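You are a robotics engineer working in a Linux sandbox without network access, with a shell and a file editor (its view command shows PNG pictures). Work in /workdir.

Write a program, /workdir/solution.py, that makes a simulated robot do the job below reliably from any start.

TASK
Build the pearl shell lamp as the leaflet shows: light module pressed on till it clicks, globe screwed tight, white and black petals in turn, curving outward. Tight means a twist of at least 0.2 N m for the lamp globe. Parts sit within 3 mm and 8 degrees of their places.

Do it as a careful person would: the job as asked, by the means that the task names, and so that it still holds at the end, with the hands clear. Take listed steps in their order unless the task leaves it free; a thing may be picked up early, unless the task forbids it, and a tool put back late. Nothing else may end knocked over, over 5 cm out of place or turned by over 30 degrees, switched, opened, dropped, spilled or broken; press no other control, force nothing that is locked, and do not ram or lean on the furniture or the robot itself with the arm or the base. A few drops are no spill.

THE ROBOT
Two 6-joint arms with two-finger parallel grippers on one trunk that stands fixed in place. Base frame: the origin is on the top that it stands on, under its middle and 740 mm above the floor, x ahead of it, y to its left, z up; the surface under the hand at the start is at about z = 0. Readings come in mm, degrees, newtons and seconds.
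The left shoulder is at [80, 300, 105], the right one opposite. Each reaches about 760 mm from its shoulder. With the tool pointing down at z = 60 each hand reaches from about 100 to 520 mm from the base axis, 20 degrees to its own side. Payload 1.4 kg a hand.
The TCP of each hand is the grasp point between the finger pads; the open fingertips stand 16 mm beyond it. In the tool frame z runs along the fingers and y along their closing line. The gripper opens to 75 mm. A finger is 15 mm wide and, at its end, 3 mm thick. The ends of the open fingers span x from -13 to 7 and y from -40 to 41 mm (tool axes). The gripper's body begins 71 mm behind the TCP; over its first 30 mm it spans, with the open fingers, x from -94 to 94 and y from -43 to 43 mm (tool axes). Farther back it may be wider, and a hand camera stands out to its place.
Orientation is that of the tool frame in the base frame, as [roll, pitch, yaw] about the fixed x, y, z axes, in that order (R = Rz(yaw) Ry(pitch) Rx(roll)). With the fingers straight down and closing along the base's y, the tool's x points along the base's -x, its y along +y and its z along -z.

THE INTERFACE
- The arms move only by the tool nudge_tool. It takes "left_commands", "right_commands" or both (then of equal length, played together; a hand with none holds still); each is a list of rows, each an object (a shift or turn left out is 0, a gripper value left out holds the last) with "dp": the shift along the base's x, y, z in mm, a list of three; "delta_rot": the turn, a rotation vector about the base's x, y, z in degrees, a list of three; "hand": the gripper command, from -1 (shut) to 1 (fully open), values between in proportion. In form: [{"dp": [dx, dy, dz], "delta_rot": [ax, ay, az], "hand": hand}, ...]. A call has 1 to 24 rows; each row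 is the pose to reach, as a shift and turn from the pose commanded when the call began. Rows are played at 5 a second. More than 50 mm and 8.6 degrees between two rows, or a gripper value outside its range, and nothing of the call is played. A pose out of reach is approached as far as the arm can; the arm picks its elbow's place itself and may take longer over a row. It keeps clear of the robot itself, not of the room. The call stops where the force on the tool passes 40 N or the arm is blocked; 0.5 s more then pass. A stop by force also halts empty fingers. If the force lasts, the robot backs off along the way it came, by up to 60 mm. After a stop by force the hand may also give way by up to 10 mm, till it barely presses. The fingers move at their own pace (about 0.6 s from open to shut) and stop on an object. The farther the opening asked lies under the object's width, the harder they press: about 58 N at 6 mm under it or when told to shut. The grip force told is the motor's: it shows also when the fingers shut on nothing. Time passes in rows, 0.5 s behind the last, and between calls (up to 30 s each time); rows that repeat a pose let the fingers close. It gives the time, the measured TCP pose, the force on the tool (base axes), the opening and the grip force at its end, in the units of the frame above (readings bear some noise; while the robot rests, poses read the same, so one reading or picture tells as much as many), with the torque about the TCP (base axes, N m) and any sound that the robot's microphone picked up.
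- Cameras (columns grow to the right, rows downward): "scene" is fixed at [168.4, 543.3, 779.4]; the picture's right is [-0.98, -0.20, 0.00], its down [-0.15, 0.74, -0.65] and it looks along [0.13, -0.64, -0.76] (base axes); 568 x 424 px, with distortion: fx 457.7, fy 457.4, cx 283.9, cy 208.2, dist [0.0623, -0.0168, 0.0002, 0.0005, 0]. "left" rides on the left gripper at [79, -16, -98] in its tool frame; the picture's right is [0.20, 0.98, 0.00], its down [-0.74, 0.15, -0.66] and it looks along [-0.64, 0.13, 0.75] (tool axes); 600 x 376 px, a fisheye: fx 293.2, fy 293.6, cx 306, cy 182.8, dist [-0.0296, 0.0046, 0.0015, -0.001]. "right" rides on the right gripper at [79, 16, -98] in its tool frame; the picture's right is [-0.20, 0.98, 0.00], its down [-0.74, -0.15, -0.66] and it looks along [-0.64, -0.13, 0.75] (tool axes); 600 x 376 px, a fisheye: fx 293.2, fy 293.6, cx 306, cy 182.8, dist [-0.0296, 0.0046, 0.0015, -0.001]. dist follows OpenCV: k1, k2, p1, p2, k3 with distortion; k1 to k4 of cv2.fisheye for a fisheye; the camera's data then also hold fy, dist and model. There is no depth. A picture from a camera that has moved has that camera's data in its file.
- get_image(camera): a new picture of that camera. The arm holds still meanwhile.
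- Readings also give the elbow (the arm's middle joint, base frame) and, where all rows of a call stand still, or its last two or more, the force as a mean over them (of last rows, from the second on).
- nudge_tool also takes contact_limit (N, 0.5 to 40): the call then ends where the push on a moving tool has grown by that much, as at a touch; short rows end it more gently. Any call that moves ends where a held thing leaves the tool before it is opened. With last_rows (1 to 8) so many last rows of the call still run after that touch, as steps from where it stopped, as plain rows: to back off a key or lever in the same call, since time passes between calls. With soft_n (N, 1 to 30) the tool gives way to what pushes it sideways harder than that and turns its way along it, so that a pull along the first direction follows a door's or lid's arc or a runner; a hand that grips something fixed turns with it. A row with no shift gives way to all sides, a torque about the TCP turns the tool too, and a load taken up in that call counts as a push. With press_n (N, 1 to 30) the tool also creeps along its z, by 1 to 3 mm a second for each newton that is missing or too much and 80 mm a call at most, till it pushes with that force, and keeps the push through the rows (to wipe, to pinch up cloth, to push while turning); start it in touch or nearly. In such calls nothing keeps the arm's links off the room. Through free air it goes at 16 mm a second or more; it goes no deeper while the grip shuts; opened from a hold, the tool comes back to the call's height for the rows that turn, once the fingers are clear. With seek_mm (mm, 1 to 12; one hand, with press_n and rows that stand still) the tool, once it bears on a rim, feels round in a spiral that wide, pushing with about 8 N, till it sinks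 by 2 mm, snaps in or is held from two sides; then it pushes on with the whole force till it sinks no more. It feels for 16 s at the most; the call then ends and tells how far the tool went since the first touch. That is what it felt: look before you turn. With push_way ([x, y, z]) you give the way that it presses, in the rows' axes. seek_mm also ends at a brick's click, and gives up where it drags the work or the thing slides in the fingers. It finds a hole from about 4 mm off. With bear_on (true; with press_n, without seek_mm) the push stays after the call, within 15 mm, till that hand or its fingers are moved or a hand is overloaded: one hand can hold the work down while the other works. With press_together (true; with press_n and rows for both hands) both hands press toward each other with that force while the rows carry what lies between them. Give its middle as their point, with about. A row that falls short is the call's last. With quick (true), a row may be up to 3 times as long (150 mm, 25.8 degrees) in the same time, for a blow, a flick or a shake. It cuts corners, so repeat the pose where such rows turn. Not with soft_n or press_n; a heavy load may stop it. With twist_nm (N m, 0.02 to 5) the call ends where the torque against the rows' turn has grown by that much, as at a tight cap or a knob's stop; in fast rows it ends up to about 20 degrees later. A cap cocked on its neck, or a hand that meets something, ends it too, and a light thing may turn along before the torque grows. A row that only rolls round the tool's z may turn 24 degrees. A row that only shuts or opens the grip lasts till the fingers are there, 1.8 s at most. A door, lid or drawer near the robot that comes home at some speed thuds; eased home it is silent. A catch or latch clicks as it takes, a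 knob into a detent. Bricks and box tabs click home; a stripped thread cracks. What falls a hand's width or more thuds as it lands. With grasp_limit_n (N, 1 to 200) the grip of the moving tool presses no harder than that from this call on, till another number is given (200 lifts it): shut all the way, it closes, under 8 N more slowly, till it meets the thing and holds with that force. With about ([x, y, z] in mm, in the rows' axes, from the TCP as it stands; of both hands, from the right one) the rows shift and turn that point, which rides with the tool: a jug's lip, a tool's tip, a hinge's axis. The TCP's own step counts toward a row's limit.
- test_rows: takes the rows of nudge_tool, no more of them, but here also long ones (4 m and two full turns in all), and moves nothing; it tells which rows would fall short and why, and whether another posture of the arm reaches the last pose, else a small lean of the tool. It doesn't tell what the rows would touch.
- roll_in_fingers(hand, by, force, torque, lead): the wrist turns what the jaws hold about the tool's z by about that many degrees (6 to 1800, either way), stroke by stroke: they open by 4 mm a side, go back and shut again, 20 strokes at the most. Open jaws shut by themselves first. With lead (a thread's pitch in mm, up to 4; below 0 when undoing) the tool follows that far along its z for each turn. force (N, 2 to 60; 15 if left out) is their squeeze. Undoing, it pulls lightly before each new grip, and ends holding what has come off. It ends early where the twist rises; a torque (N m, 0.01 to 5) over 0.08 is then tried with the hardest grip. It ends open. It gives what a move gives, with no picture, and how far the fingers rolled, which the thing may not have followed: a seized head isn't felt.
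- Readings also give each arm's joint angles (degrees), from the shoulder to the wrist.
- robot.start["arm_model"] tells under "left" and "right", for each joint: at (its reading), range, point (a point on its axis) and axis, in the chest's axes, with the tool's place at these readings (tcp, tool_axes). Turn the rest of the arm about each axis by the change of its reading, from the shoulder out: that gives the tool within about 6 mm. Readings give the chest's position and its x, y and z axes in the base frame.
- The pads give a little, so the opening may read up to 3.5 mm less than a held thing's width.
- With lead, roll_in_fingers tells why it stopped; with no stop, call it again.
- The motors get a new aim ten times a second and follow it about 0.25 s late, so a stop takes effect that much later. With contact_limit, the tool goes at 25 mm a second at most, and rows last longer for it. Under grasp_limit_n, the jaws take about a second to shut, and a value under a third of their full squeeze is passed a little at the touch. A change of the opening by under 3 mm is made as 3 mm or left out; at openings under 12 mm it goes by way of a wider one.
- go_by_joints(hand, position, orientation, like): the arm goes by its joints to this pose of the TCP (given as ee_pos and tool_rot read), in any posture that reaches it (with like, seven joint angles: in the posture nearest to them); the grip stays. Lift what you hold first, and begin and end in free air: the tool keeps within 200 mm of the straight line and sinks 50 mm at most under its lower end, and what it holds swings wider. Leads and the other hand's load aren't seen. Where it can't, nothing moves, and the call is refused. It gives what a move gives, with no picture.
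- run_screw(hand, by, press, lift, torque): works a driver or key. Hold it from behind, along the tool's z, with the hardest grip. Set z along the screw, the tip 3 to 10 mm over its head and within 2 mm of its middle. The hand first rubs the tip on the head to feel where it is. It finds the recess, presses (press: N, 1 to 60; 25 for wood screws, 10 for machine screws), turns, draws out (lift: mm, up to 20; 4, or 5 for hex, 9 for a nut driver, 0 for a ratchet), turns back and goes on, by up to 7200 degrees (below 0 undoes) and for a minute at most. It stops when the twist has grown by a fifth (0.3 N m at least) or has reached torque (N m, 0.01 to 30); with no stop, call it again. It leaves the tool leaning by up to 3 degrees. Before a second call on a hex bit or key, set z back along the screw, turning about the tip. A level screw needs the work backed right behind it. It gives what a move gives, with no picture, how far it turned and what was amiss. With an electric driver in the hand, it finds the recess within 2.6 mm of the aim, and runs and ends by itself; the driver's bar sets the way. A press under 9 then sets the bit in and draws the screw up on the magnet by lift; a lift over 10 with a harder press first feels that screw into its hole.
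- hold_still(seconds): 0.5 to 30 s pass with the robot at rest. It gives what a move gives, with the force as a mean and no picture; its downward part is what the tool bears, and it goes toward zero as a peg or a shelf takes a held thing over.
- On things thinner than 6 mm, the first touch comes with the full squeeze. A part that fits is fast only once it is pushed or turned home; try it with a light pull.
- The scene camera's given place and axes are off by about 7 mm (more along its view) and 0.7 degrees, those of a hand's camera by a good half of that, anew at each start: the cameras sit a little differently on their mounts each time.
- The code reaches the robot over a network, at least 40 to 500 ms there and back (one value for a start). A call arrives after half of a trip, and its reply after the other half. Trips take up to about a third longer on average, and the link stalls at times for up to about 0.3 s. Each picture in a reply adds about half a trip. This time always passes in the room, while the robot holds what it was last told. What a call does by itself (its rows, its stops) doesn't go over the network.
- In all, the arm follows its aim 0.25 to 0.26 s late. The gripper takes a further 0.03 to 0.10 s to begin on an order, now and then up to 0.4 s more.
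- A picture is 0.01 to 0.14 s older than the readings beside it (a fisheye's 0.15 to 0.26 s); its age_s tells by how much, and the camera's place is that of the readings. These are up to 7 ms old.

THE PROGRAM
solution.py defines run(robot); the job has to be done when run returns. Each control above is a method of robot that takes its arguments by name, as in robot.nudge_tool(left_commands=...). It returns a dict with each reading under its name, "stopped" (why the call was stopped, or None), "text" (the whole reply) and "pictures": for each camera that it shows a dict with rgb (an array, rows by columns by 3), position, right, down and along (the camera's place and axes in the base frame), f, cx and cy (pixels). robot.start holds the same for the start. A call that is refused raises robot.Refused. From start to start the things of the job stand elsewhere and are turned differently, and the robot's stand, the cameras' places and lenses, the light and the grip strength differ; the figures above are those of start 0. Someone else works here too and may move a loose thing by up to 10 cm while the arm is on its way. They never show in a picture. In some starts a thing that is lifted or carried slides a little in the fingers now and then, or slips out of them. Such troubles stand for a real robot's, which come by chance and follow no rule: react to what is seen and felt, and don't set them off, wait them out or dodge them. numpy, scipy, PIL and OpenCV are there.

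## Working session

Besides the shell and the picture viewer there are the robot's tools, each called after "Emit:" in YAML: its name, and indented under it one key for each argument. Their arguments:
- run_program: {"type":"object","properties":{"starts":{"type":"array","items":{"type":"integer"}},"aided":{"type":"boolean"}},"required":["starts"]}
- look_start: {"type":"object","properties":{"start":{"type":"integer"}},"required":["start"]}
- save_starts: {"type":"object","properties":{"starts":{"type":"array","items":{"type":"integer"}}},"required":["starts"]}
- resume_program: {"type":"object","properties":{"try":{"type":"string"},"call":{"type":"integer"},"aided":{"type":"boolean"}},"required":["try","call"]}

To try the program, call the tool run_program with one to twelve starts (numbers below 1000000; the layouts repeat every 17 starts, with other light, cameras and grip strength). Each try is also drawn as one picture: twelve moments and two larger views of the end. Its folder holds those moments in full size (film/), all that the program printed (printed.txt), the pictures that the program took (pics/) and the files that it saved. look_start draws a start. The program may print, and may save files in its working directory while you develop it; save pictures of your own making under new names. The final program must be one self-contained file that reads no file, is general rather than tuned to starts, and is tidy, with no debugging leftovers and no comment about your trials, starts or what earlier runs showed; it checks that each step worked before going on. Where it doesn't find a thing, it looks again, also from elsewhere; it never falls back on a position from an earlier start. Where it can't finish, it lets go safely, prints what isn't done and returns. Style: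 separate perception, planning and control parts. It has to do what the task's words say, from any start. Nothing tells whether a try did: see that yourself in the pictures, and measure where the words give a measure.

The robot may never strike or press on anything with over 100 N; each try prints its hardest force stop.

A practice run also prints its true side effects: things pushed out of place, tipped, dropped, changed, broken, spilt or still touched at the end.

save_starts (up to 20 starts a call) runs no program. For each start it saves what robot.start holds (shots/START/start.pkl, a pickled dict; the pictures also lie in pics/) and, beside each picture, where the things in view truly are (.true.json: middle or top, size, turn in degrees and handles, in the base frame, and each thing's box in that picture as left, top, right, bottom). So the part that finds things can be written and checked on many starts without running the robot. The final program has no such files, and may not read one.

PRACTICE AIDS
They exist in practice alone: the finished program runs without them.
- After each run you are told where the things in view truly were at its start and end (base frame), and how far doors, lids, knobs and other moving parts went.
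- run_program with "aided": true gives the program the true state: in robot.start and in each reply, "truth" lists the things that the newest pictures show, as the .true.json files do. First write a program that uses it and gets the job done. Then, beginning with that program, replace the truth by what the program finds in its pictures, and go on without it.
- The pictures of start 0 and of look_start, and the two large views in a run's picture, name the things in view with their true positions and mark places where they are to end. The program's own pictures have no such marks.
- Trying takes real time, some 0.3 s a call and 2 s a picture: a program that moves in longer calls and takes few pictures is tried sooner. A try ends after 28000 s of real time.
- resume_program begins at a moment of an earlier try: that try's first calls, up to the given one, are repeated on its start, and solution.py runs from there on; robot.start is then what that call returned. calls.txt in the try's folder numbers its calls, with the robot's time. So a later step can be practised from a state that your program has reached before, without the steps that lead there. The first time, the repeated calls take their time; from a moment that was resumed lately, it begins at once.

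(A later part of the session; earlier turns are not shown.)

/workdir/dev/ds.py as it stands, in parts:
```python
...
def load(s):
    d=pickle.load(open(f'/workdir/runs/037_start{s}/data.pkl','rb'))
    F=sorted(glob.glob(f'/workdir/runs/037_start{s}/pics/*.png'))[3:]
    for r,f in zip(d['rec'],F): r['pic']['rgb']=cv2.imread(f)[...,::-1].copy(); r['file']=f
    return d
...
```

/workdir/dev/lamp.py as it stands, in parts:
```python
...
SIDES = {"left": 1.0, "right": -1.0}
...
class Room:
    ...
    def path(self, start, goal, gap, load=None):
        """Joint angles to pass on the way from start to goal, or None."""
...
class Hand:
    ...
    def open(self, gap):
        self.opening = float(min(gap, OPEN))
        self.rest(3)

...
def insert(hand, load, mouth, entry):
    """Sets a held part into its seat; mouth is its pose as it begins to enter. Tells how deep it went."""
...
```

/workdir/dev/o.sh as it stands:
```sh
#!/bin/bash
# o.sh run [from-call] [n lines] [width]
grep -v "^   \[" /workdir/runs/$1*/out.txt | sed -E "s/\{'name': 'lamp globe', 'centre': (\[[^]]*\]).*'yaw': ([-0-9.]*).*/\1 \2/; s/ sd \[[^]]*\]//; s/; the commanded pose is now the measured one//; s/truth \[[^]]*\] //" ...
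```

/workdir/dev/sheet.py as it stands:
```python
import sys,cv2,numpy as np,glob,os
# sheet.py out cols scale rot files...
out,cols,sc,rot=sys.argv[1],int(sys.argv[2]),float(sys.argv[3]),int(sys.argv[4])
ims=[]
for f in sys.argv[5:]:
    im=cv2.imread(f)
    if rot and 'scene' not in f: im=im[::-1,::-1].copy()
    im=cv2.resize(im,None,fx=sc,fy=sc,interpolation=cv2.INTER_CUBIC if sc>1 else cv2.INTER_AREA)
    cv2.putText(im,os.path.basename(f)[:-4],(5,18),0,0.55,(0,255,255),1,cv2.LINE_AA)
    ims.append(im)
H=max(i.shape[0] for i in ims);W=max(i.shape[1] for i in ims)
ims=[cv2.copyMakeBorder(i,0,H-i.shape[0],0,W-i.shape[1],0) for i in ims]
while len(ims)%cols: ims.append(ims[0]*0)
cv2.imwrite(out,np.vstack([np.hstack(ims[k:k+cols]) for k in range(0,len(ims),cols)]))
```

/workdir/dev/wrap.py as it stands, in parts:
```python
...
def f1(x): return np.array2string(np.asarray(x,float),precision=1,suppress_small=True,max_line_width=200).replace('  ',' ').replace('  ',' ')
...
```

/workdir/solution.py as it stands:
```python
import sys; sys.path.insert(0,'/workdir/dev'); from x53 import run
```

```bash
cd /workdir; dev/o.sh 052_start155 536 24 200; echo; dev/o.sh 052_start169 425 60 190 | grep -v "load own"
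```

```text
[538 902s]   take tilt 52 err [ 2. -0.2 -2.6] dtilt -0.9
[541 907s]   gap 3.7 slip [-0.4 -0. 0.4 0. -0.2 -0. ]
[545 912s]   load other True 1 seen 0.69 q 0.93 step [ 1.8 -0.3 0.7 -0.5 -1. 0.4] tilt 51 err [ 2.4 0.4 -2.3] dtilt 0.0
[546 915s] FITP right cost 7.7 [ 210.2 -119.4 26. ] az -54 down 24.5
[552 931s]   lamp True slots 3 seen 0.52 m 0.92 tilt 0 err [-1.7 -1.9 4.4] dtilt 1.8
[555 936s]  m75  eye 115/24/262 s0.73  at 2.0,-1.4,24.7 r 10,7,-1 st 2.7,-1.9,2.7 Fz -1 err [-1.1 -1.1 0.9] dtilt -0.2
[558 939s]  m77    at -0.9,0.8,9.6 r 20,14,-0 st 1.4,1.0,0.1 Fz 1 
[561 944s]   lamp True slots 2 seen 0.33 m 0.70 tilt 0 err [ 1.7 -0.6 1.4] dtilt 1.4
[561 944s]  m72 h8 eye 124/32/183 s0.75  at -1.4,0.4,9.6 r 20,14,-0 st -0.5,-0.4,0.0 Fz 2 err [-1.4 -0.5 1.8] dtilt -0.6
[563 945s]  m67 h8  go -3.0,11.0,6.6 at -2.3,10.7,6.8 r 20,15,0 st 0.8,0.1,-0.2 Fz 2 
[565 948s]  m58 h8  go -3.0,11.0,-2.4 at -0.4,11.1,2.2 r 20,15,0 st 0.3,-0.2,0.4 Fz 15 
[566 949s]   raise 0.3
[568 950s]  m67 h8  go -3.0,1.2,6.6 at -0.3,1.0,6.2 r 20,14,0 st 0.4,0.3,-0.0 Fz -2 
[570 952s]  m66 h8  go -3.0,1.2,6.6 at -2.3,1.1,7.3 r 20,15,0 st 0.6,-0.4,-0.2 Fz 2 
[572 954s]  m71   go -3.0,0.7,-2.4 at -1.9,1.0,-0.4 r 20,15,-0 st -0.0,-0.2,-0.1 Fz 6 
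[574 957s]  m61 h8  go -0.9,0.5,-4.4 at -3.0,-0.3,0.4 r 7,14,-0 st -1.9,0.6,1.6 Fz 12 
[577 960s]  m63 h8  go 1.5,-0.3,-3.6 at -1.7,-0.1,-0.2 r 7,14,0 st -1.6,0.5,0.9 Fz 5 
[580 963s]  m56 h8  go 2.8,-0.1,-4.2 at 1.6,0.1,-2.1 r 7,14,-0 st -0.8,0.3,0.5 Fz 3 
[583 966s]  m54 h8  go 6.1,0.1,-6.1 at 1.6,0.1,-2.9 r 7,14,-0 st -1.2,0.6,0.8 Fz 4 
[585 969s]  m47 h8  go 1.6,0.1,-9.9 at 2.0,-0.4,-10.1 r 0,1,-0 st -1.4,-0.1,-0.1 Fz -3 
[587 971s]  m40 h8  go 2.0,-0.4,-17.0 at 1.9,-1.4,-10.8 r -0,0,-0 st -2.2,0.5,2.0 Fz 17 
[587 971s]   planted 10.8
[591 977s]   lamp True slots 2 seen 0.31 m 0.71 tilt 0 err [ 1.6 -0.7 1.9] dtilt 0.8
[591 977s]   fitted white petal [ 0.3 -0.1 2.1 -0.9 -2.2 -0.3] seen 0.85 m 0.57 tilt 4 err [-2.8 0.7 1. ] dtilt -4.0

[427 850s]   lamp False slots 0 seen 0.00 m 0.00 
[439 864s]   lamp True slots 3 seen 0.39 m 0.50 tilt 0 err [ 1.4 -0.8 0.9] dtilt 0.0
Trying again: the lamp had to be looked for.
[440 866s] FITP left cost 2.2 [179.1 101.5 26. ] az 104 down 48.3
[445 878s]   lamp False slots 1 seen 0.10 m 0.95 
[450 889s]   lamp False slots 0 seen 0.00 m 0.00 
[468 909s]   lamp True slots 3 seen 0.39 m 0.50 tilt 0 err [ 1.5 -0.5 0.8] dtilt 0.2
Trying again: the lamp had to be looked for.
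[470 912s] search white petal [263.2 91.9 304.9]
[495 952s]   found [186.8 432.4 11.8] ev 2.45 tilt 108 err [1.7 2.3 1.4] dtilt 1.0
[495 952s] PICK white petal left cost 23.4 w 15.0 open 34.0 gc 0.6 at [186.8 432.4 11.8] down 19.1
[500 962s]   take tilt 108 err [-0.1 1.7 1.9] dtilt 1.3
[503 969s]   gap 15.4 slip [ 0.6 -0. 0.2 0. 0.1 0. ]
[505 971s] LAY left cost 18.8 [365.9 108.7 14. ]
[512 992s] PICK white petal right cost 8.8 w 15.0 open 34.0 gc 1.4 at [388.8 154.2 11.2] down 26.
[519 1009s]   take tilt 108 err [ 2.5 -2.2 1.4] dtilt 0.8
[522 1016s]   gap 15.0 slip [ 0.1 0. -0.3 -0. 0.2 0. ]
[524 1019s] PASS cost 5.8 [209.6 -21.5 164.1]
[533 1035s]   take tilt 87 err [ 2.5 -3.2 1.2] dtilt -0.1
[536 1042s]   gap 3.8 slip [-0.8 -0. -0.2 -0. -0.1 -0. ]
[540 1047s]   load other True 1 seen 0.78 q 0.85 step [-0.5 -0.7 -0.3 -0.4 -0.3 0.2] tilt 85 err [ 2.9 -3.6 2.2] dtilt 1.8
[541 1052s] FITP left cost 1.6 [179.2 101.7 26. ] az 104 down 28.4
[546 1065s]   lamp True slots 2 seen 0.14 m 0.94 tilt 0 err [2.4 1.1 1.1] dtilt 1.1
[550 1074s]  m68 h8 eye -133/33/297 s0.82  at -6.8,3.4,23.6 r 10,9,0 st -1.7,1.4,2.6 Fz -1 err [-0.8 0.6 0.6] dtilt 1.7
[552 1076s]  m57 h8   at -0.5,-2.0,9.6 r 20,14,0 st 2.3,-2.8,0.6 Fz -2 
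[556 1086s]   lamp True slots 3 seen 0.67 m 0.75 tilt 0 err [4.6 1.4 4. ] dtilt 0.8
[556 1086s]  m64 h8 eye 120/27/315 s0.70  at 0.3,-2.8,9.8 r 19,14,-0 st 0.8,-0.7,0.2 Fz -1 err [ 1.6 -0.3 1.1] dtilt 0.7
[558 1088s]  m59 h8  go -3.0,11.0,6.6 at -3.2,11.4,6.5 r 20,15,-0 st -0.1,0.1,-0.2 Fz 2 
[560 1091s]  m66 h8  go -3.0,11.0,-2.4 at -2.2,12.6,3.3 r 20,15,-0 st 0.4,0.1,1.4 Fz 20 
[561 1093s]   raise -0.6
[563 1094s]  m59 h8  go -3.0,1.2,6.6 at -2.4,2.3,6.1 r 20,15,-0 st 0.1,0.4,0.6 Fz -2 
[565 1097s]  m48 h8  go -3.0,0.7,-2.4 at -1.6,1.4,-0.2 r 20,15,-0 st -0.1,0.4,0.0 Fz 9 
[567 1100s]  m57 h8  go -0.6,0.9,-4.2 at -0.3,1.5,-3.4 r 7,13,-0 st -0.5,0.5,-0.7 Fz 2 
[569 1104s]  m40 h8  go -0.3,1.5,-10.4 at -0.8,0.4,-9.6 r -1,-0,-0 st -0.7,0.6,-0.5 Fz 2 
[571 1106s]  m39 h8  go -0.8,0.4,-16.6 at 0.7,1.6,-12.2 r -0,-1,0 st -0.2,0.8,1.9 Fz 12 
[571 1106s]   planted 12.2
[575 1112s]   lamp True slots 2 seen 0.65 m 0.78 tilt 0 err [4.5 1.6 3.8] dtilt 0.7
[575 1112s]   fitted white petal [ 0.7 1. 2.1 -1.2 -2. -0. ] seen 0.87 m 0.57 tilt 4 err [ 2. -2.2 1. ] dtilt -4.0
[575 1112s] PICK black petal right cost 7.9 w 15.0 open 34.0 gc 0.0 at [ 248.6 -151.6 10.8] down 19.
[583 1134s]   take tilt 108 err [3. 0.3 1.5] dtilt 0.1
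[586 1141s]   gap 15.4 slip [-1.5 -0. -0.3 -0. -0. -0. ]
[588 1144s] PASS cost 6.2 [321.6 113. 143.1]
[597 1162s]   take tilt 88 err [6. 1.3 1.8] dtilt 1.7
[600 1168s]   gap 4.2 slip [-1.2 -0. 0.3 0. -0.3 -0. ]
[604 1173s]   load other True 1 seen 0.75 q 0.95 step [ 1.1 -0.5 0.4 -0.5 -0.5 -0.1] tilt 88 err [ 5.9 -0.3 1.8] dtilt 0.8
[605 1178s] FITP left cost 1.6 [236.8 84.9 26. ] az 44 down 37.3
[610 1193s]   lamp True slots 3 seen 0.44 m 0.80 tilt 0 err [ 4.5 -0.2 3.8] dtilt 2.4
[613 1199s]  m74  eye -86/27/328 s0.92  at -8.1,0.5,27.7 r 10,8,-1 st -3.5,-1.6,6.0 Fz -2 err [-1.5 1.2 2.8] dtilt 0.8
[615 1201s]  m69 h8   at -0.5,-0.7,9.9 r 20,15,-1 st 2.8,-0.3,0.4 Fz -4 
[618 1208s]   lamp True slots 5 seen 0.71 m 0.86 tilt 0 err [4.8 2.9 2.9] dtilt 0.8
[618 1208s]  m91  eye -135/29/292 s0.78  at 2.4,-0.1,10.1 r 20,15,-0 st 2.9,0.6,0.1 Fz -1 err [ 2.6 -2. 3. ] dtilt 1.0
[620 1210s]  m92   go -3.0,11.0,6.6 at -3.2,9.2,5.9 r 20,15,0 st -0.5,-0.1,-0.5 Fz 1 
[622 1213s]  m88   go -3.0,11.0,-2.4 at -3.8,9.3,3.8 r 20,15,1 st -0.1,0.0,0.5 Fz 20 
[623 1214s]   raise -1.0
```

```bash
cd /workdir; dev/o.sh 052_start155 592 8 200; echo; dev/o.sh 052_start169 640 14 190 | grep -v "load own"; export OMP_NUM_THREADS=1; python dev/sheet.py view/a.png 3 0.8 1 runs/052_start169/v/{427,439,445,450}.png $(ls runs/052_start169/v/*.png | sort -V | awk -F'[/.]' '$4>650' | head -2)
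```

```text
[598 988s]   take tilt 92 err [-0.4 1.3 -0.1] dtilt -0.6
[601 994s]   gap 41.1 slip [ 0.6 0. -0.6 -0. 0.1 -0. ]
[603 996s]   load own True 1 seen 0.75 q 0.91 step [ 1.6 1.1 -1. 0.6 -1.3 0.3] tilt 92 err [-1.3 -0.3 0.9] dtilt -0.2
Trying again: no way on for the white petal.
Not done: fitting white petal 3, fitting black petal 1, fitting black petal 2, fitting black petal 3
[628 1032s] END cpu 79

[643 1240s]   lamp True slots 3 seen 0.68 m 0.81 tilt 0 err [4.3 3. 2.2] dtilt 1.6
[643 1240s]   fitted black petal [ 0.6 0.9 3.2 -1.4 0.5 -1. ] seen 0.85 m 0.96 tilt 4 err [-0.4 -1.7 1. ] dtilt -4.0
[643 1240s] PICK black petal right cost 10.7 w 15.0 open 34.0 gc 1.5 at [ 504.7 -540.4 20.2] down 35.4
[648 1254s] search black petal [ 504.7 -540.4 20.2]
Trying again: the black petal is nowhere to be seen.
[1364 2371s] stopped by harness
[1364 2371s] END cpu 161
```

View /workdir/view/a.png

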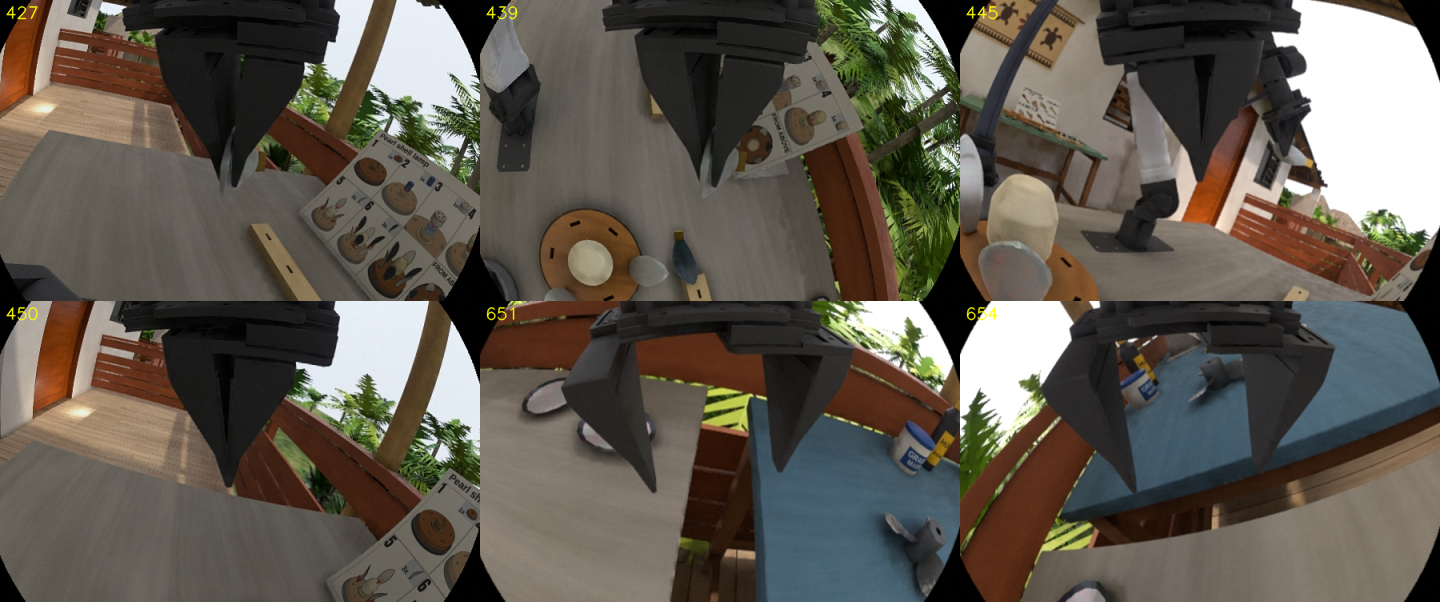

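```bash
cd /workdir
dev/o.sh 052_start161 285 100 130 | grep -vE "load own|take|gap " | head -75
```

```text
[286 585s]  m69 h8  go -6.5,1.9,-5.7 at -5.7,2.3,-2.2 r 8,-13,-0 st -0.4,-0.3,-0.3 Fz 6 
[289 588s]  m68 h8  go -10.2,2.3,-6.2 at -8.7,3.2,-3.4 r 8,-14,0 st 0.7,0.2,-0.7 Fz 6 
[291 592s]  m68 h8  go -8.7,3.2,-10.4 at -9.2,2.6,-8.1 r -0,-0,-1 st 0.8,0.1,-0.0 Fz 2 
[293 594s]  m66 h8  go -9.2,2.6,-15.1 at -10.0,2.5,-8.9 r -0,0,-1 st 0.6,0.3,0.6 Fz 6 
[295 597s]  m72 h8  go -10.0,2.5,-15.9 at -11.5,2.5,-8.2 r -0,1,-1 st 0.6,0.5,1.3 Fz 6 
[295 597s]   planted 8.2
[298 602s]  m64 h8  go 3.0,11.0,6.6 at 3.0,10.1,7.8 r 20,-15,-0 st 0.7,0.5,0.1 Fz -3 
[300 604s]  m57 h8  go 3.0,11.0,-2.4 at 4.1,12.7,0.3 r 21,-15,-0 st 0.2,0.0,-0.6 Fz 4 
[301 606s]   raise 1.9
[303 608s]  m68 h8  go 3.0,1.2,6.6 at 2.5,2.9,7.7 r 20,-15,-0 st 0.3,0.3,-0.0 Fz -2 
[305 610s]  m64 h8  go 3.0,0.7,-2.4 at 2.7,0.8,-0.6 r 20,-15,-0 st 0.2,0.1,-0.5 Fz 3 
[307 614s]  m70 h8  go 1.7,0.3,-4.6 at -1.5,1.6,-2.2 r 8,-13,-1 st 0.2,-0.2,-1.5 Fz 4 
[310 617s]  m71 h8  go -6.0,1.6,-6.2 at -6.1,2.2,-4.3 r 8,-14,-0 st -0.1,-0.4,-1.4 Fz 4 
[312 621s]  m73 h8  go -6.1,2.2,-11.3 at -8.2,1.4,-6.8 r -1,0,-1 st 0.0,-0.1,-0.1 Fz 2 
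[314 623s]  m70 h8  go -8.2,1.4,-13.8 at -9.5,1.5,-7.7 r 0,0,-1 st 0.2,0.1,0.2 Fz 7 
[316 626s]  m74 h8  go -9.5,1.5,-14.7 at -11.0,1.2,-7.6 r 0,1,-1 st 0.1,0.1,0.2 Fz 6 
[316 626s]   planted 7.6
Trying again: the white petal has not gone in well.
[319 632s] FITP right cost 10.3 [405.1 191.4 26. ] az -76 down 78.6
[324 642s]   lamp True slots 3 seen 0.55 m 0.80 tilt 0 err [4.1 2.5 1.8] dtilt 0.3
[328 652s]  m79  eye -135/23/287 s0.88  at 4.4,0.7,17.7 r 12,-10,1 st 0.1,-0.8,-2.6 Fz -1 err [ 7.9 -0.1 -1.3] dtilt -0.6
[331 655s]  m73    at 1.5,-2.4,11.9 r 19,-14,0 st -0.4,-1.0,0.7 Fz -2 
[334 659s]   lamp True slots 5 seen 0.61 m 0.73 tilt 0 err [ 3.4 -1. 0.4] dtilt 0.4
[334 659s]  m64 h8 eye -127/33/290 s0.81  at 2.7,-5.1,13.0 r 18,-15,0 st 1.2,-2.7,1.2 Fz -1 err [2.8 3.3 0.2] dtilt -0.5
[336 662s]  m53 h8  go 3.0,11.0,6.6 at 4.0,10.4,3.6 r 20,-15,-0 st 1.2,-1.9,-0.6 Fz -0 
[338 664s]  m61 h8  go 3.0,11.0,6.6 at 3.7,12.0,4.6 r 20,-15,-0 st 0.6,-0.4,-0.6 Fz 1 
[340 666s]  m61 h8  go 3.0,11.0,-2.4 at 1.5,12.1,1.4 r 21,-15,-0 st 0.0,0.2,0.2 Fz 3 
[341 668s]   raise 0.9
[343 669s]  m65 h8  go 3.0,1.2,6.6 at 1.1,3.6,9.9 r 20,-14,0 st -0.4,1.4,1.1 Fz -2 
[345 671s]  m63 h8  go 3.0,1.2,6.6 at 2.4,0.3,8.3 r 20,-15,-0 st -0.1,0.3,0.2 Fz -2 
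[347 674s]  m50 h8  go 3.0,0.7,-2.4 at 3.1,1.3,-0.8 r 20,-15,-0 st -0.1,0.0,-0.2 Fz 3 
[349 677s]  m64 h8  go 2.1,0.8,-4.8 at -0.7,1.4,-3.1 r 7,-13,-0 st 0.2,0.0,-1.4 Fz 1 
[351 681s]  m58 h8  go -0.7,1.4,-10.1 at 0.2,0.1,-9.9 r -0,-1,0 st 1.4,-0.3,-0.8 Fz 3 
[353 684s]  m59 h8  go 0.2,0.1,-16.9 at -2.1,1.0,-11.1 r 0,-0,-1 st 0.8,-0.1,-0.2 Fz 7 
[355 686s]  m52 h8  go -2.1,1.0,-17.0 at -3.1,1.1,-11.8 r 0,-0,-1 st 1.7,-0.2,-0.8 Fz 6 
[355 686s]   planted 11.8
[359 692s]   lamp True slots 4 seen 0.57 m 0.83 tilt 0 err [ 3.4 -2. 0.1] dtilt 0.4
[359 692s]   fitted white petal [-0.4 0.6 1.7 -1.2 1. -1. ] seen 0.84 m 0.67 tilt 4 err [2.4 5.4 1. ] dtilt -4.0
[359 692s] PICK white petal left cost 22.6 w 15.0 open 25.0 gc 0.7 at [327.2 390.2 11.5] down 18.7
[372 717s] LAY left cost 19.8 [157.3 -72.8 14. ]
[380 740s] PICK white petal right cost 10.1 w 15.0 open 34.0 gc 0.8 at [171.4 -23.9 11.2] down 4.
[392 768s] PASS cost 7.7 [222.4 53.5 128.6]
[408 796s]   load other True 1 seen 0.68 q 0.76 step [-0. 0.5 0.2 0.3 -0.1 -0. ] tilt 82 err [0.7 1.2 4. ] dtilt -0.2
[410 803s] FITP left cost 2.5 [433.1 291.5 26. ] az 44 down 50.1
[416 819s]   lamp True slots 2 seen 0.61 m 0.82 tilt 0 err [-1.4 0.3 0.5] dtilt 1.0
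[419 824s]  m74  eye -126/24/307 s0.84  at -4.4,4.0,20.8 r 13,8,3 st -0.3,2.9,-0.0 Fz 2 err [1.2 3.6 1.1] dtilt 3.0
[421 826s]  m50 h8   at -1.9,-1.9,9.4 r 20,15,0 st 1.6,-1.9,0.2 Fz 0 
[425 831s]   lamp True slots 4 seen 0.73 m 0.50 tilt 0 err [-4.4 3.4 -4.4] dtilt 1.9
[425 831s]  m67 h8 eye -86/28/230 s0.74  at -3.0,-0.4,7.4 r 18,14,1 st -1.2,1.5,-2.0 Fz -0 err [1.2 6.4 0.9] dtilt 1.8
[427 834s]  m52 h8  go -3.0,11.0,6.6 at -3.9,9.3,5.4 r 19,15,0 st 0.1,0.5,-0.0 Fz -3 
[429 836s]  m51 h8  go -3.0,11.0,-2.4 at -3.7,9.0,2.9 r 19,15,0 st 0.0,-0.0,1.0 Fz 10 
[430 838s]   raise -0.2
[432 839s]  m63 h8  go -3.0,1.2,6.6 at -3.1,2.3,6.7 r 20,15,-1 st -0.1,0.3,0.2 Fz 2 
[434 842s]  m64 h8  go -3.0,0.7,-2.4 at -3.1,2.2,-0.1 r 20,15,-1 st 0.1,0.1,0.5 Fz 6 
[436 845s]  m66 h8  go -2.1,1.7,-4.1 at -3.3,1.9,-3.7 r 7,13,-1 st 0.1,-0.7,1.0 Fz -3 
[438 849s]  m79   go -3.3,1.9,-10.7 at -3.5,2.2,-8.0 r 0,0,0 st -0.4,-0.9,1.9 Fz 2 
[440 851s]  m72 h8  go -3.5,2.2,-15.0 at -3.3,2.4,-11.6 r 0,0,-0 st -0.4,-0.7,1.9 Fz 3 
[440 851s]   planted 11.6
[444 857s]   lamp True slots 4 seen 0.74 m 0.45 tilt 0 err [-5.7 3.6 -4.1] dtilt 2.1
[444 857s]   fitted white petal [ 1. 3.2 -2.1 -1.9 -0.7 -0.1] seen 0.69 m 0.57 tilt 4 err [-1.2 2.9 1. ] dtilt -4.0
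[444 857s] PICK white petal left cost 18.4 w 15.0 open 34.0 gc 2.4 at [362.1 472.1 9.9] down 38.8
[451 874s] PICK white petal left cost 17.1 w 15.0 open 25.0 gc 2.0 at [369.3 473. 12.5] down 38.7
[461 889s] PASS cost 12.7 [393. -48.4 151.1]
[479 920s]   load other True 1 seen 0.66 q 0.87 step [-0.5 0.3 -0.1 0.2 0.8 0.2] tilt 108 err [ 3.2 -3.9 1.5] dtilt -1.2
[481 928s] FITP right cost 3.1 [332.5 265.8 26. ] az 164 down 77.2
[485 936s]   lamp True slots 4 seen 0.55 m 0.78 tilt 0 err [ 2.6 -2.3 0.3] dtilt 0.3
[490 947s]  m65 h8 eye 32/30/205 s0.89  at -8.1,-1.2,20.4 r 8,13,-2 st -4.6,-1.2,-3.5 Fz 4 err [0.3 1.5 1.4] dtilt -2.7
[492 949s]  m80    at -5.5,2.3,12.8 r 21,16,-1 st -3.0,2.4,3.2 Fz -1 
[495 953s]   lamp True slots 3 seen 0.50 m 0.77 tilt 0 err [ 2. -1.3 -1.9] dtilt 0.5
[495 953s]  m81  eye -11/42/180 s0.89  at -3.9,-0.8,10.6 r 22,17,-1 st 1.6,-3.2,-2.2 Fz -2 err [-0.4 2.9 0.8] dtilt 0.9
[497 955s]  m75   go -3.0,11.0,6.6 at -5.9,4.7,3.3 r 19,16,-1 st -0.5,-0.2,0.2 Fz 1 
[499 957s]  m78   go -3.0,11.0,6.6 at -5.2,5.1,3.5 r 19,16,-1 st -0.4,-0.1,0.1 Fz -2 
[501 960s]  m75   go -3.0,11.0,-2.4 at -2.7,4.9,2.3 r 19,15,-1 st -0.2,-0.9,1.8 Fz 3 
[502 961s]   raise 0.2
[504 963s]  m75   go -3.0,1.2,6.6 at -0.1,5.9,9.2 r 21,14,1 st -0.2,0.8,-1.4 Fz 1 
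```

```bash
cd /workdir; head -c 1500 dev/fol.py; dev/o.sh 052_start161 255 22 150 | grep -vE "load own|take|gap "; dev/o.sh 052_start161 660 400 150 | grep -E "FITP|planted|Trying|PASS|PICK|fitted|LAY"
```

```text
from dots import *
def tilef(R,n,k=4,size=330,raw=False):
    e=[e for e in R.ev if e['n']==n and e.get('follow')][-1]; v=R.view(n); S=SHAPES[e['after'].kind]; T=inv(e['camera'])@e['after'].pose
    t=outline_terms(v,S,T,2.5,e['others']); im=cv2.resize(np.clip(v.rgb*1.25,0,255).astype(np.uint8),None,fx=k,fy=k,interpolation=cv2.INTER_CUBIC)
    if t and not raw:
      for p,m,c in zip(v.camera.project(apply(T,t[0])),t[2],t[3]):
        cv2.circle(im,tuple(np.round((p+.5)*k-.5).astype(int)),1,(0,255,0) if c>.3 and abs(m)<1.5 else (255,0,0) if c<=.3 else (0,80,255),-1)
      for p in v.camera.project(apply(inv(e['M']@e['camera']),oblong(-8,8,-2.5,2.5,0))): cv2.circle(im,tuple(np.round((p+.5)*k-.5).astype(int)),1,(255,255,0),-1)
    c=v.camera.project(apply(T,[0,0,28]))*k; x=int(np.clip(c[0]-size/2,0,im.shape[1]-size)); y=int(np.clip(c[1]-size/2,0,im.shape[0]-size))
    im=np.ascontiguousarray(im[y:y+size,x:x+size][::-1,::-1]); cv2.putText(im,str(n),(4,16),0,.55,(255,255,0),2); return im
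if __name__=='__main__':
    ims=[]; k=float(sys.argv[1])
    for a in sys.argv[2:]:
        run,ns=a.split(':'); R=Run(run); ims+=[tilef(R,int(n.rstrip('r')),k,raw=n[-1]=='r') for n in ns.split(',')]
    if os.path.exists('/workdir/view/a.png'): os.remove('/workdir/view/a.png')
    lib.sheet(ims,4)
[255 538s] FITP right cost 9.1 [405.1 191.4 26. ] az -76 down 77.1
[259 549s]   lamp True slots 3 seen 0.59 m 0.91 tilt 0 err [ 3.6 -1.1 0.4] dtilt 0.0
[263 558s]  m64 h8 eye -131/46/314 s0.86  at 5.3,-0.9,19.8 r 12,-9,2 st 3.0,0.1,-3.0 Fz -1 err [ 3.4 0.4 -1.1] dtilt 0.4
[265 560s]  m57 h8   at 0.5,1.0,9.9 r 19,-14,1 st -1.7,1.3,-0.4 Fz -3 
[268 564s]   lamp True slots 3 seen 0.55 m 0.73 tilt 0 err [ 5.6 -0.6 1.3] dtilt 0.7
[268 564s]  m73  eye -119/28/308 s0.82  at 1.6,0.1,11.9 r 19,-15,2 st 1.2,-0.8,2.1 Fz -2 err [ 1.3 0.2 -0.1] dtilt 0.1
[270 566s]  m58 h8  go 3.0,11.0,6.6 at 3.7,10.9,2.6 r 20,-15,1 st -0.6,-0.7,-1.3 Fz 1 
[272 568s]  m60 h8  go 3.0,11.0,6.6 at 3.0,11.2,4.0 r 20,-15,1 st 0.1,0.1,-0.5 Fz -3 
[274 570s]  m56 h8  go 3.0,11.0,-2.4 at 2.3,10.9,1.3 r 20,-15,0 st -0.4,-0.2,1.0 Fz 2 
[275 572s]   raise 1.0
[277 573s]  m72   go 3.0,1.2,6.6 at 1.5,1.0,9.7 r 19,-15,1 st -0.3,0.6,1.1 Fz -3 
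[279 575s]  m68 h8  go 3.0,1.2,6.6 at 1.3,0.4,8.5 r 20,-14,1 st -0.3,0.1,0.5 Fz -0 
[281 578s]  m61 h8  go 3.0,0.7,-2.4 at 2.2,0.7,-0.1 r 20,-14,-0 st -0.4,-0.2,0.4 Fz -1 
[283 581s]  m69 h8  go 1.2,0.2,-4.1 at -2.0,1.9,-1.7 r 8,-13,-1 st -0.4,-0.4,-0.9 Fz 2 
[286 585s]  m69 h8  go -6.5,1.9,-5.7 at -5.7,2.3,-2.2 r 8,-13,-0 st -0.4,-0.3,-0.3 Fz 6 
[289 588s]  m68 h8  go -10.2,2.3,-6.2 at -8.7,3.2,-3.4 r 8,-14,0 st 0.7,0.2,-0.7 Fz 6 
[291 592s]  m68 h8  go -8.7,3.2,-10.4 at -9.2,2.6,-8.1 r -0,-0,-1 st 0.8,0.1,-0.0 Fz 2 
[293 594s]  m66 h8  go -9.2,2.6,-15.1 at -10.0,2.5,-8.9 r -0,0,-1 st 0.6,0.3,0.6 Fz 6 
[295 597s]  m72 h8  go -10.0,2.5,-15.9 at -11.5,2.5,-8.2 r -0,1,-1 st 0.6,0.5,1.3 Fz 6 
[295 597s]   planted 8.2
[298 602s]  m64 h8  go 3.0,11.0,6.6 at 3.0,10.1,7.8 r 20,-15,-0 st 0.7,0.5,0.1 Fz -3 
[300 604s]  m57 h8  go 3.0,11.0,-2.4 at 4.1,12.7,0.3 r 21,-15,-0 st 0.2,0.0,-0.6 Fz 4 
[669 1217s]   planted 0.
[697 1249s]   planted 0.
Trying again: the black petal has not gone in well.
[700 1255s] FITP left cost 3.4 [347.3 207.7 26. ] az -136 down 26.8
[744 1318s]   planted 0.
[770 1348s]   planted 0.
Trying again: the black petal has not gone in well.
[773 1353s] FITP left cost 5.5 [347.3 207.7 26. ] az -136 down 26.5
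[814 1413s]   planted 11.7
[818 1420s]   fitted black petal [ 0.9 -2.2 0.1 -2.5 0.5 -0.4] seen 0.83 m 0.96 tilt 4 err [3.6 4.2 1. ] dtilt -4.0
[818 1420s] PICK black petal right cost 8.3 w 15.0 open 34.0 gc 0.0 at [479.2 -93.2 9.8] down 18.8
[832 1448s] PASS cost 6.0 [341.3 -57.2 146.8]
[849 1480s] FITP left cost 1.9 [375.4 307.7 26. ] az 104 down 29.1
[898 1548s]   planted 0.4
[921 1578s]   planted -0.5
Trying again: the black petal has not gone in well.
[924 1583s] FITP left cost 3.6 [375.4 307.7 26. ] az 104 down 29.
[959 1628s]   planted 13.9
[963 1635s]   fitted black petal [-2.4 1.6 4.3 -0.9 1.4 2.5] seen 0.83 m 0.91 tilt 4 err [1. 1.8 1. ] dtilt -4.0
[963 1635s] PICK black petal left cost 19.0 w 15.0 open 34.0 gc 1.5 at [455.1 38.7 9.9] down 11.1
[976 1662s] PASS cost 16.4 [393.2 -35.4 175.5]
[993 1697s] FITP right cost 12.3 [448. 233.4 26. ] az -16 down 76.6
[1048 1776s]   planted 1.7
[1073 1808s]   planted 3.
Trying again: the black petal has not gone in well.
[1076 1814s] PASS cost 19.8 [378.1 79.1 156.8]
Trying again: the black petal has swung in the fingers.
[1087 1834s] PASS cost 19.9 [320.8 66.6 159.8]
[1105 1868s] PASS cost 13.8 [317.1 -34.5 139.1]
[1121 1898s] FITP right cost 6.7 [448. 233.4 26. ] az -16 down 77.2
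[1171 1970s]   planted 0.
[1209 2016s]   planted 3.2
Trying again: the black petal has not gone in well.
[1212 2021s] FITP right cost 17.1 [448. 233.4 26. ] az -16 down 81.6
[1272 2105s]   planted -2.6
[1289 2128s]   planted -4.
Trying again: the black petal has not gone in well.
[1292 2133s] PASS cost 19.9 [319.4 -7.8 153. ]
```

```bash
cd /workdir; export OMP_NUM_THREADS=1; python dev/fol.py 5 052_start161:281,283,289,295,305,310,316,353 ; dev/o.sh 052_start161 632 22 130 | grep -vE "load own|take|gap "
```

```text
[634 1173s]   lamp True slots 1 seen 0.50 m 0.80 tilt 0 err [ 0.9 3.1 -0. ] dtilt 0.8
[638 1180s]  m96  eye 46/26/221 s0.75  at -3.2,0.9,21.9 r 11,8,1 st -0.9,-0.5,1.4 Fz -0 err [2.3 0.5 2.1] dtilt 0.2
[640 1182s]  m100    at -2.0,0.1,9.1 r 20,15,0 st 0.9,-1.1,-1.2 Fz 1 
[644 1188s]   lamp True slots 4 seen 0.52 m 0.58 tilt 0 err [11.1 4. -2.8] dtilt 0.5
[644 1188s]  m77  eye -19/29/201 s0.83  at -1.7,-0.5,9.9 r 20,15,1 st 0.3,-0.7,0.7 Fz 0 err [2.5 2.1 2.8] dtilt 1.4
[646 1190s]  m80   go -3.0,11.0,6.6 at -2.0,11.2,6.5 r 20,15,0 st 0.2,-0.0,0.0 Fz 2 
[648 1193s]  m80   go -3.0,11.0,-2.4 at -1.2,11.1,4.2 r 20,15,0 st -0.0,-0.3,1.3 Fz 16 
[649 1194s]   raise -1.3
[651 1196s]  m60 h8  go -3.0,1.2,6.6 at -2.4,1.4,7.1 r 20,15,0 st -0.2,-0.2,0.9 Fz -3 
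[653 1199s]  m65 h8  go -3.0,0.7,-2.4 at -2.1,1.3,3.6 r 20,15,1 st -0.1,-0.1,0.6 Fz 14 
[655 1201s]  m62 h8  go -3.0,0.2,6.6 at -1.4,0.8,6.4 r 20,15,1 st -0.1,0.0,0.2 Fz -3 
[657 1204s]  m70 h8  go -3.0,-0.3,-2.4 at -2.1,0.1,3.6 r 20,15,0 st -0.0,-0.2,0.7 Fz 11 
[659 1206s]  m71   go -3.0,2.6,6.6 at -3.0,2.7,6.4 r 20,15,0 st 0.5,-0.3,0.5 Fz -2 
[661 1208s]  m77   go -3.0,2.1,-2.4 at -1.9,2.1,3.8 r 20,15,0 st -0.5,0.0,0.5 Fz 15 
[663 1210s]  m66 h8  go -3.0,-0.6,6.6 at -3.4,0.1,5.5 r 20,15,0 st -0.1,0.2,-0.1 Fz -4 
[665 1213s]  m75   go -3.0,-1.1,-2.4 at -3.1,-1.0,3.6 r 20,16,0 st -0.7,0.0,0.5 Fz 14 
[667 1215s]  m72   go -3.0,3.6,6.6 at -1.4,2.7,5.8 r 20,15,-0 st 0.6,-0.2,0.3 Fz -3 
[669 1217s]  m78   go -3.0,3.1,-2.4 at -1.6,2.6,4.3 r 20,15,-0 st -0.4,-0.2,0.8 Fz 18 
[669 1217s]   planted 0.
[672 1221s]  m75   go -3.0,11.0,6.6 at -4.0,10.7,6.9 r 20,15,-0 st -0.6,0.2,0.2 Fz 2 
[674 1223s]  m90   go -3.0,11.0,-2.4 at -3.8,10.4,4.4 r 20,16,-0 st -0.2,-0.1,0.5 Fz 18 
[675 1225s]   raise -1.4
```

View /workdir/view/a.png

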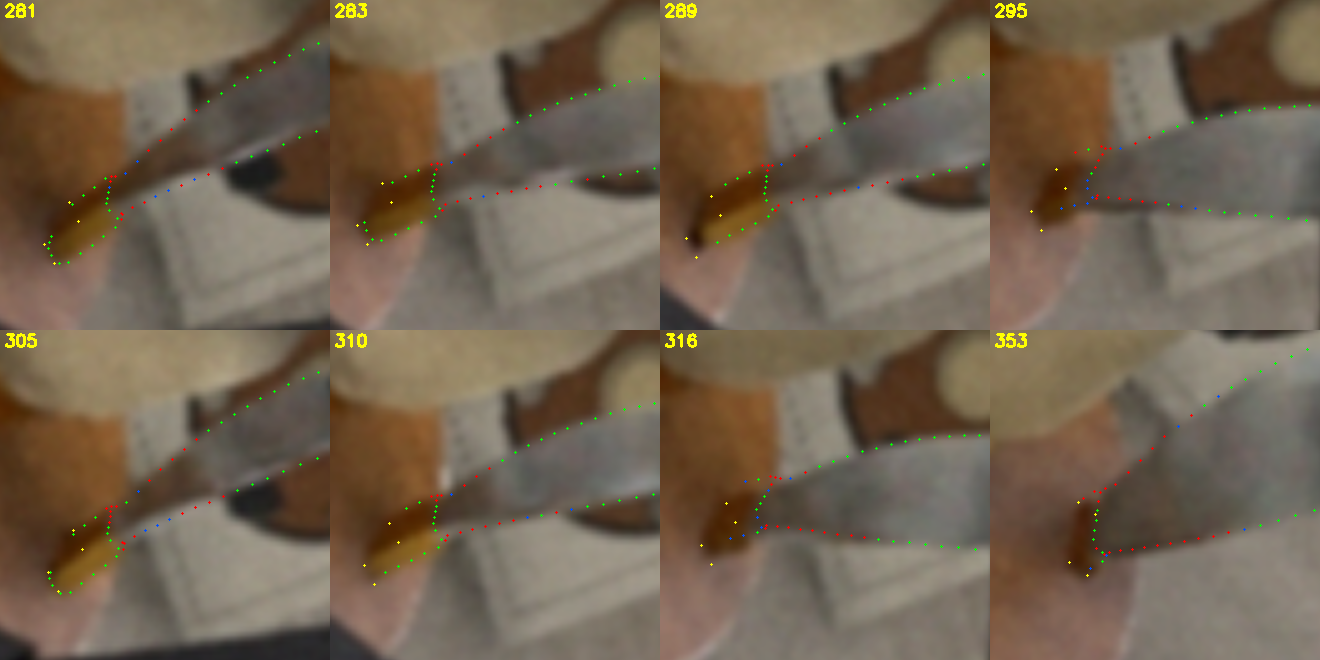

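```bash
cd /workdir; export OMP_NUM_THREADS=1; cat > dev/tru.py <<'EOF'
"""tru.py run a b [name]: truth of base and nearest petal per call"""
import sys,pickle,glob; sys.path.insert(0,'/workdir/dev')
import wrap; from wrap import *
L=pickle.load(open(glob.glob(f'/workdir/runs/{sys.argv[1]}*')[0]+'/log.pkl','rb'))['log']; a,b=map(int,sys.argv[2:4]); F=None
for n,name,k,r in L:
    if name=='nudge_tool': side=[s for s in SIDES if s+'_commands' in k][0]; F=r[side+'_ft_force']; p=np.array(r[side+'_ee_pos'])
    if a<=n<=b and name=='get_image':
        T=r.get('truth',[]); B=[t for t in T if t['name']=='lamp base']; P=[t for t in T if (sys.argv[4] if len(sys.argv)>4 else 'petal') in t['name']]
        t=min(P,key=lambda t:norm(t['centre']-p)) if P else None
        print(n,B and (B[0]['centre'],B[0].get('yaw'),B[0]['tilt']),t and (t['centre'],t.get('yaw'),t['tilt']),f1(p),F)
EOF
python dev/tru.py 052_start161 277 320;  python dev/tru.py 052_start161 345 360
```

```text
277 ([390.0, 248.0, 31.0], 104.0, 0) ([415.0, 196.0, 98.0], -170.0, 25) [405.9 207.2 133.5] [-3.4, -11.3, -2.6]
279 ([390.0, 248.0, 31.0], 104.0, 0) ([415.0, 196.0, 96.0], -171.0, 25) [405.5 208.1 131.7] [-1.1, -5.3, -0.5]
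281 ([390.0, 248.0, 31.0], 104.0, 0) ([414.0, 196.0, 88.0], -171.0, 25) [404.5 207.7 122.5] [-2.8, -11.0, -1.3]
283 ([390.0, 248.0, 31.0], 104.0, 0) ([416.0, 185.0, 87.0], -170.0, 16) [410.1 190.3 123.8] [1.3, 7.3, 2.3]
286 ([390.0, 248.0, 31.0], 105.0, 0) ([419.0, 187.0, 88.0], -169.0, 17) [414.5 191.3 122.7] [-7.3, -7.8, 5.9]
289 ([390.0, 248.0, 31.0], 105.0, 0) ([422.0, 187.0, 87.0], -168.0, 20) [418.5 191.9 122. ] [-3.6, 0.0, 6.3]
291 ([390.0, 248.0, 31.0], 105.0, 0) ([414.0, 178.0, 80.0], -166.0, 7) [404.1 177.1 115.3] [0.3, 1.6, 1.5]
293 ([390.0, 248.0, 31.0], 105.0, 0) ([413.0, 178.0, 80.0], -166.0, 7) [404.2 177.6 113.8] [-4.8, -3.7, 6.3]
295 ([390.0, 248.0, 31.0], 105.0, 0) ([414.0, 179.0, 80.0], -165.0, 7) [404.9 178.5 114. ] [-6.5, -5.0, 5.6]
298 ([390.0, 248.0, 31.0], 105.0, 0) ([414.0, 187.0, 96.0], -171.0, 28) [407.3 198.7 130.7] [-3.0, -10.3, -2.8]
300 ([390.0, 248.0, 31.0], 105.0, 0) ([413.0, 185.0, 90.0], -171.0, 28) [407.3 197. 123.4] [-0.6, 0.1, 3.8]
303 ([390.0, 248.0, 31.0], 105.0, 0) ([416.0, 193.0, 95.0], -171.0, 28) [409.3 205.4 128.9] [-3.2, -10.6, -1.9]
305 ([390.0, 248.0, 31.0], 105.0, 0) ([416.0, 195.0, 87.0], -171.0, 28) [408.8 207.5 121.2] [-0.5, 1.0, 3.4]
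307 ([390.0, 248.0, 31.0], 105.0, 0) ([418.0, 185.0, 86.0], -168.0, 19) [413.7 190.2 122.2] [0.4, 5.1, 4.3]
310 ([390.0, 248.0, 31.0], 105.0, 0) ([422.0, 186.0, 85.0], -168.0, 20) [419.1 191.2 119.9] [-4.3, -3.4, 4.2]
312 ([390.0, 248.0, 31.0], 105.0, 0) ([415.0, 178.0, 80.0], -165.0, 8) [406. 176.8 115.4] [0.2, 3.4, 1.6]
314 ([390.0, 249.0, 31.0], 105.0, 0) ([415.0, 179.0, 80.0], -165.0, 8) [407. 178.3 114.4] [-7.5, -6.4, 7.4]
316 ([390.0, 249.0, 31.0], 105.0, 0) ([415.0, 179.0, 80.0], -165.0, 8) [407.8 178.7 114.5] [-11.5, -7.1, 6.5]
345 ([389.0, 246.0, 31.0], 103.0, 0) ([414.0, 193.0, 96.0], -171.0, 25) [405.7 204. 130.6] [-3.0, -8.4, -2.2]
347 ([389.0, 246.0, 31.0], 103.0, 0) ([413.0, 193.0, 87.0], -171.0, 25) [405.7 203.7 121.5] [-0.2, -1.1, 3.0]
349 ([389.0, 246.0, 31.0], 103.0, 0) ([416.0, 182.0, 85.0], -168.0, 17) [410.5 187.2 121.2] [1.3, 5.1, 1.1]
351 ([389.0, 246.0, 31.0], 103.0, 0) ([409.0, 174.0, 77.0], -166.0, 5) [397. 174. 112.2] [-2.4, -5.4, 2.9]
353 ([389.0, 247.0, 31.0], 103.0, 0) ([408.0, 175.0, 76.0], -167.0, 4) [397.1 173.8 110.2] [-6.3, -7.8, 6.7]
355 ([389.0, 247.0, 31.0], 103.0, 0) ([409.0, 175.0, 76.0], -166.0, 5) [399. 173.9 110.1] [-5.8, -3.5, 5.9]
359 ([389.0, 247.0, 31.0], 103.0, 0) ([406.0, 173.0, 74.0], -167.0, 4) [352.7 162.5 114.7] [2.4, 5.6, -1.9]
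```

```bash
cd /workdir; export OMP_NUM_THREADS=1; head -c 600 dev/ev.py; python dev/fol.py 4 052_start161:644,653,665,669,874,886,1030,1048 2>&1 | tail -1; dev/o.sh 052_start161 850 14 130 | grep -vE "load own|take|gap "; dev/o.sh 052_start161 994 26 130 | grep -vE "load own|take|gap "
```

```text
from wrap import *
import lib
np.set_printoptions(precision=2,suppress=True,linewidth=220)
class Run:
    def __init__(s,run):
        s.dir=glob.glob(f'/workdir/runs/{run}*')[0]; d=pickle.load(open(s.dir+'/log.pkl','rb')); s.log={n:(a,k,r) for n,a,k,r in d['log']}; s.ev=d['ev']; s.arms=d['arms']
    def view(s,n,gap=None):
        a,k,r=s.log[n]; h=k['camera']; p={**r['pic'],'rgb':cv2.imread(f'{s.dir}/v/{n}.png')[...,::-1].copy()}
        m=n
        while gap is None: m-=1; gap=s.log[m][2].get(h+'_finger_gap')
        v=View(s.arms[h],p,gap); v.raw=p['rgb']; v.mask_fingers(); v.even_light();IndexError: list index out of range
[855 1496s]   lamp True slots 3 seen 0.64 m 0.49 tilt 0 err [-2. 1.6 -1.2] dtilt 2.4
[858 1500s]  m96  eye 137/32/291 s0.70  at -1.2,1.8,25.9 r 12,9,2 st 0.2,1.7,3.0 Fz -0 err [4.3 2.5 3.1] dtilt 2.7
[860 1502s]  m93    at -3.4,2.3,9.0 r 20,15,-0 st 0.6,1.2,-0.6 Fz -3 
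[863 1507s]   lamp True slots 2 seen 0.63 m 0.56 tilt 0 err [ 0.9 0.7 -2.1] dtilt 3.0
[863 1507s]  m82  eye 124/48/260 s0.68  at 0.2,6.2,6.7 r 19,14,-2 st 3.6,3.8,-2.3 Fz -2 err [ 5.5 8.7 -0. ] dtilt 0.3
[865 1509s]  m87   go -3.0,11.0,6.6 at -3.7,11.4,5.6 r 20,15,-1 st 0.3,-0.2,-0.1 Fz -3 
[867 1511s]  m85   go -3.0,11.0,-2.4 at -5.0,11.9,1.2 r 20,15,-1 st -0.5,0.8,-0.0 Fz 6 
[868 1513s]   raise 1.1
[870 1514s]  m81   go -3.0,1.2,6.6 at -5.2,3.2,6.4 r 19,16,-1 st 0.1,0.7,-0.0 Fz -2 
[872 1516s]  m77   go -3.0,1.2,6.6 at -2.2,1.8,6.4 r 20,16,-1 st -0.6,-0.3,0.1 Fz 1 
[874 1519s]  m83   go -3.0,0.7,-2.4 at -3.9,1.6,1.7 r 20,15,-0 st -0.2,0.4,0.0 Fz 12 
[876 1521s]  m87   go -3.0,0.2,6.6 at -3.6,1.3,5.9 r 20,16,-0 st -0.4,-0.3,0.0 Fz -3 
[878 1523s]  m86   go -3.0,-0.3,-2.4 at -4.5,1.2,1.8 r 20,16,-0 st -0.4,0.3,-0.1 Fz 10 
[880 1525s]  m78   go -3.0,3.0,6.6 at -3.8,2.1,4.8 r 20,15,0 st -0.3,-1.1,-0.6 Fz -3 
[997 1707s]   lamp True slots 2 seen 0.17 m 0.74 tilt 0 err [-2.7 5.4 1.7] dtilt 1.9
[1001 1717s]  m92  eye 131/34/211 s0.87  at 4.4,1.3,18.3 r 10,-10,-1 st 0.6,0.1,-3.0 Fz -2 err [ 3.8 0.5 -0.8] dtilt 0.3
[1003 1719s]  m85    at 3.2,1.7,10.4 r 20,-16,0 st 1.1,1.4,-0.3 Fz -2 
[1007 1727s]   lamp True slots 2 seen 0.49 m 0.63 tilt 0 err [ 4.3 -0.3 -3.5] dtilt 2.1
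[1007 1727s]  m68 h8 eye -133/38/275 s0.82  at 0.7,0.1,12.2 r 19,-15,0 st -2.4,-1.6,1.8 Fz -1 err [3.3 3.1 1.2] dtilt -0.6
[1009 1729s]  m73   go 3.0,11.0,6.6 at 1.3,11.1,7.1 r 19,-15,0 st -1.3,-1.0,0.0 Fz 3 
[1011 1732s]  m80   go 3.0,11.0,-2.4 at 0.9,11.0,2.2 r 19,-14,0 st 0.2,0.4,-0.1 Fz 4 
[1012 1733s]   raise 0.3
[1014 1735s]  m64 h8  go 3.0,1.2,6.6 at 7.0,2.2,6.1 r 19,-16,0 st 3.8,0.6,1.5 Fz 2 
[1016 1737s]  m65 h8  go 3.0,1.2,6.6 at 4.6,0.1,6.2 r 20,-15,0 st 0.1,0.1,0.2 Fz -2 
[1018 1740s]  m58 h8  go 3.0,0.7,-2.4 at 2.7,0.0,1.2 r 19,-15,0 st -0.3,0.1,0.9 Fz 2 
[1020 1742s]  m68 h8  go 3.0,2.2,6.6 at -0.1,2.4,6.2 r 20,-14,-0 st -1.6,-0.8,-0.1 Fz -2 
[1022 1744s]  m71   go 3.0,2.2,6.6 at 1.8,2.7,9.5 r 20,-15,-0 st 0.4,1.1,0.7 Fz -1 
[1024 1746s]  m67 h8  go 3.0,1.7,-2.4 at 1.5,1.9,3.6 r 20,-15,0 st 1.0,1.0,0.2 Fz 6 
[1026 1748s]  m60 h8  go 3.0,-0.4,6.6 at 3.7,-0.1,5.2 r 20,-15,0 st 1.0,-0.0,-0.4 Fz -4 
[1028 1751s]  m65 h8  go 3.0,-0.9,-2.4 at 2.8,0.2,1.5 r 20,-15,-0 st 0.0,0.3,0.4 Fz 4 
[1030 1753s]  m70 h8  go 3.0,3.2,6.6 at 1.4,2.0,7.0 r 20,-15,0 st -1.5,-1.0,-0.1 Fz 0 
[1032 1756s]  m57 h8  go 3.0,2.7,-2.4 at 1.9,1.4,0.2 r 20,-15,0 st -0.3,-0.9,-0.4 Fz -0 
[1034 1759s]  m86   go 0.9,0.9,-3.8 at 0.1,1.1,-1.4 r 8,-14,0 st -0.3,-0.6,0.1 Fz -1 
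[1037 1762s]  m85   go -4.4,1.1,-5.4 at 0.8,-0.2,-1.0 r 6,-15,0 st 2.1,0.9,1.3 Fz 4 
[1040 1766s]  m89   go -3.7,-0.2,-5.0 at -0.1,0.1,-1.2 r 6,-14,0 st 2.8,1.2,0.9 Fz 7 
[1043 1769s]  m89   go -4.6,0.1,-5.2 at -0.3,0.1,-1.1 r 7,-15,0 st 2.6,1.2,0.8 Fz 2 
[1046 1772s]  m92   go -4.8,0.1,-5.1 at -0.6,0.1,-1.7 r 7,-15,0 st 3.0,1.2,-0.0 Fz 6 
[1048 1776s]  m84   go -0.6,0.1,-8.7 at -1.4,0.3,-1.7 r -0,-2,1 st 2.5,-0.4,-0.4 Fz 3 
[1048 1776s]   planted 1.7
[1051 1780s]  m74   go 3.0,11.0,6.6 at 4.6,11.0,8.0 r 20,-16,1 st 1.8,0.6,0.3 Fz -3 
```

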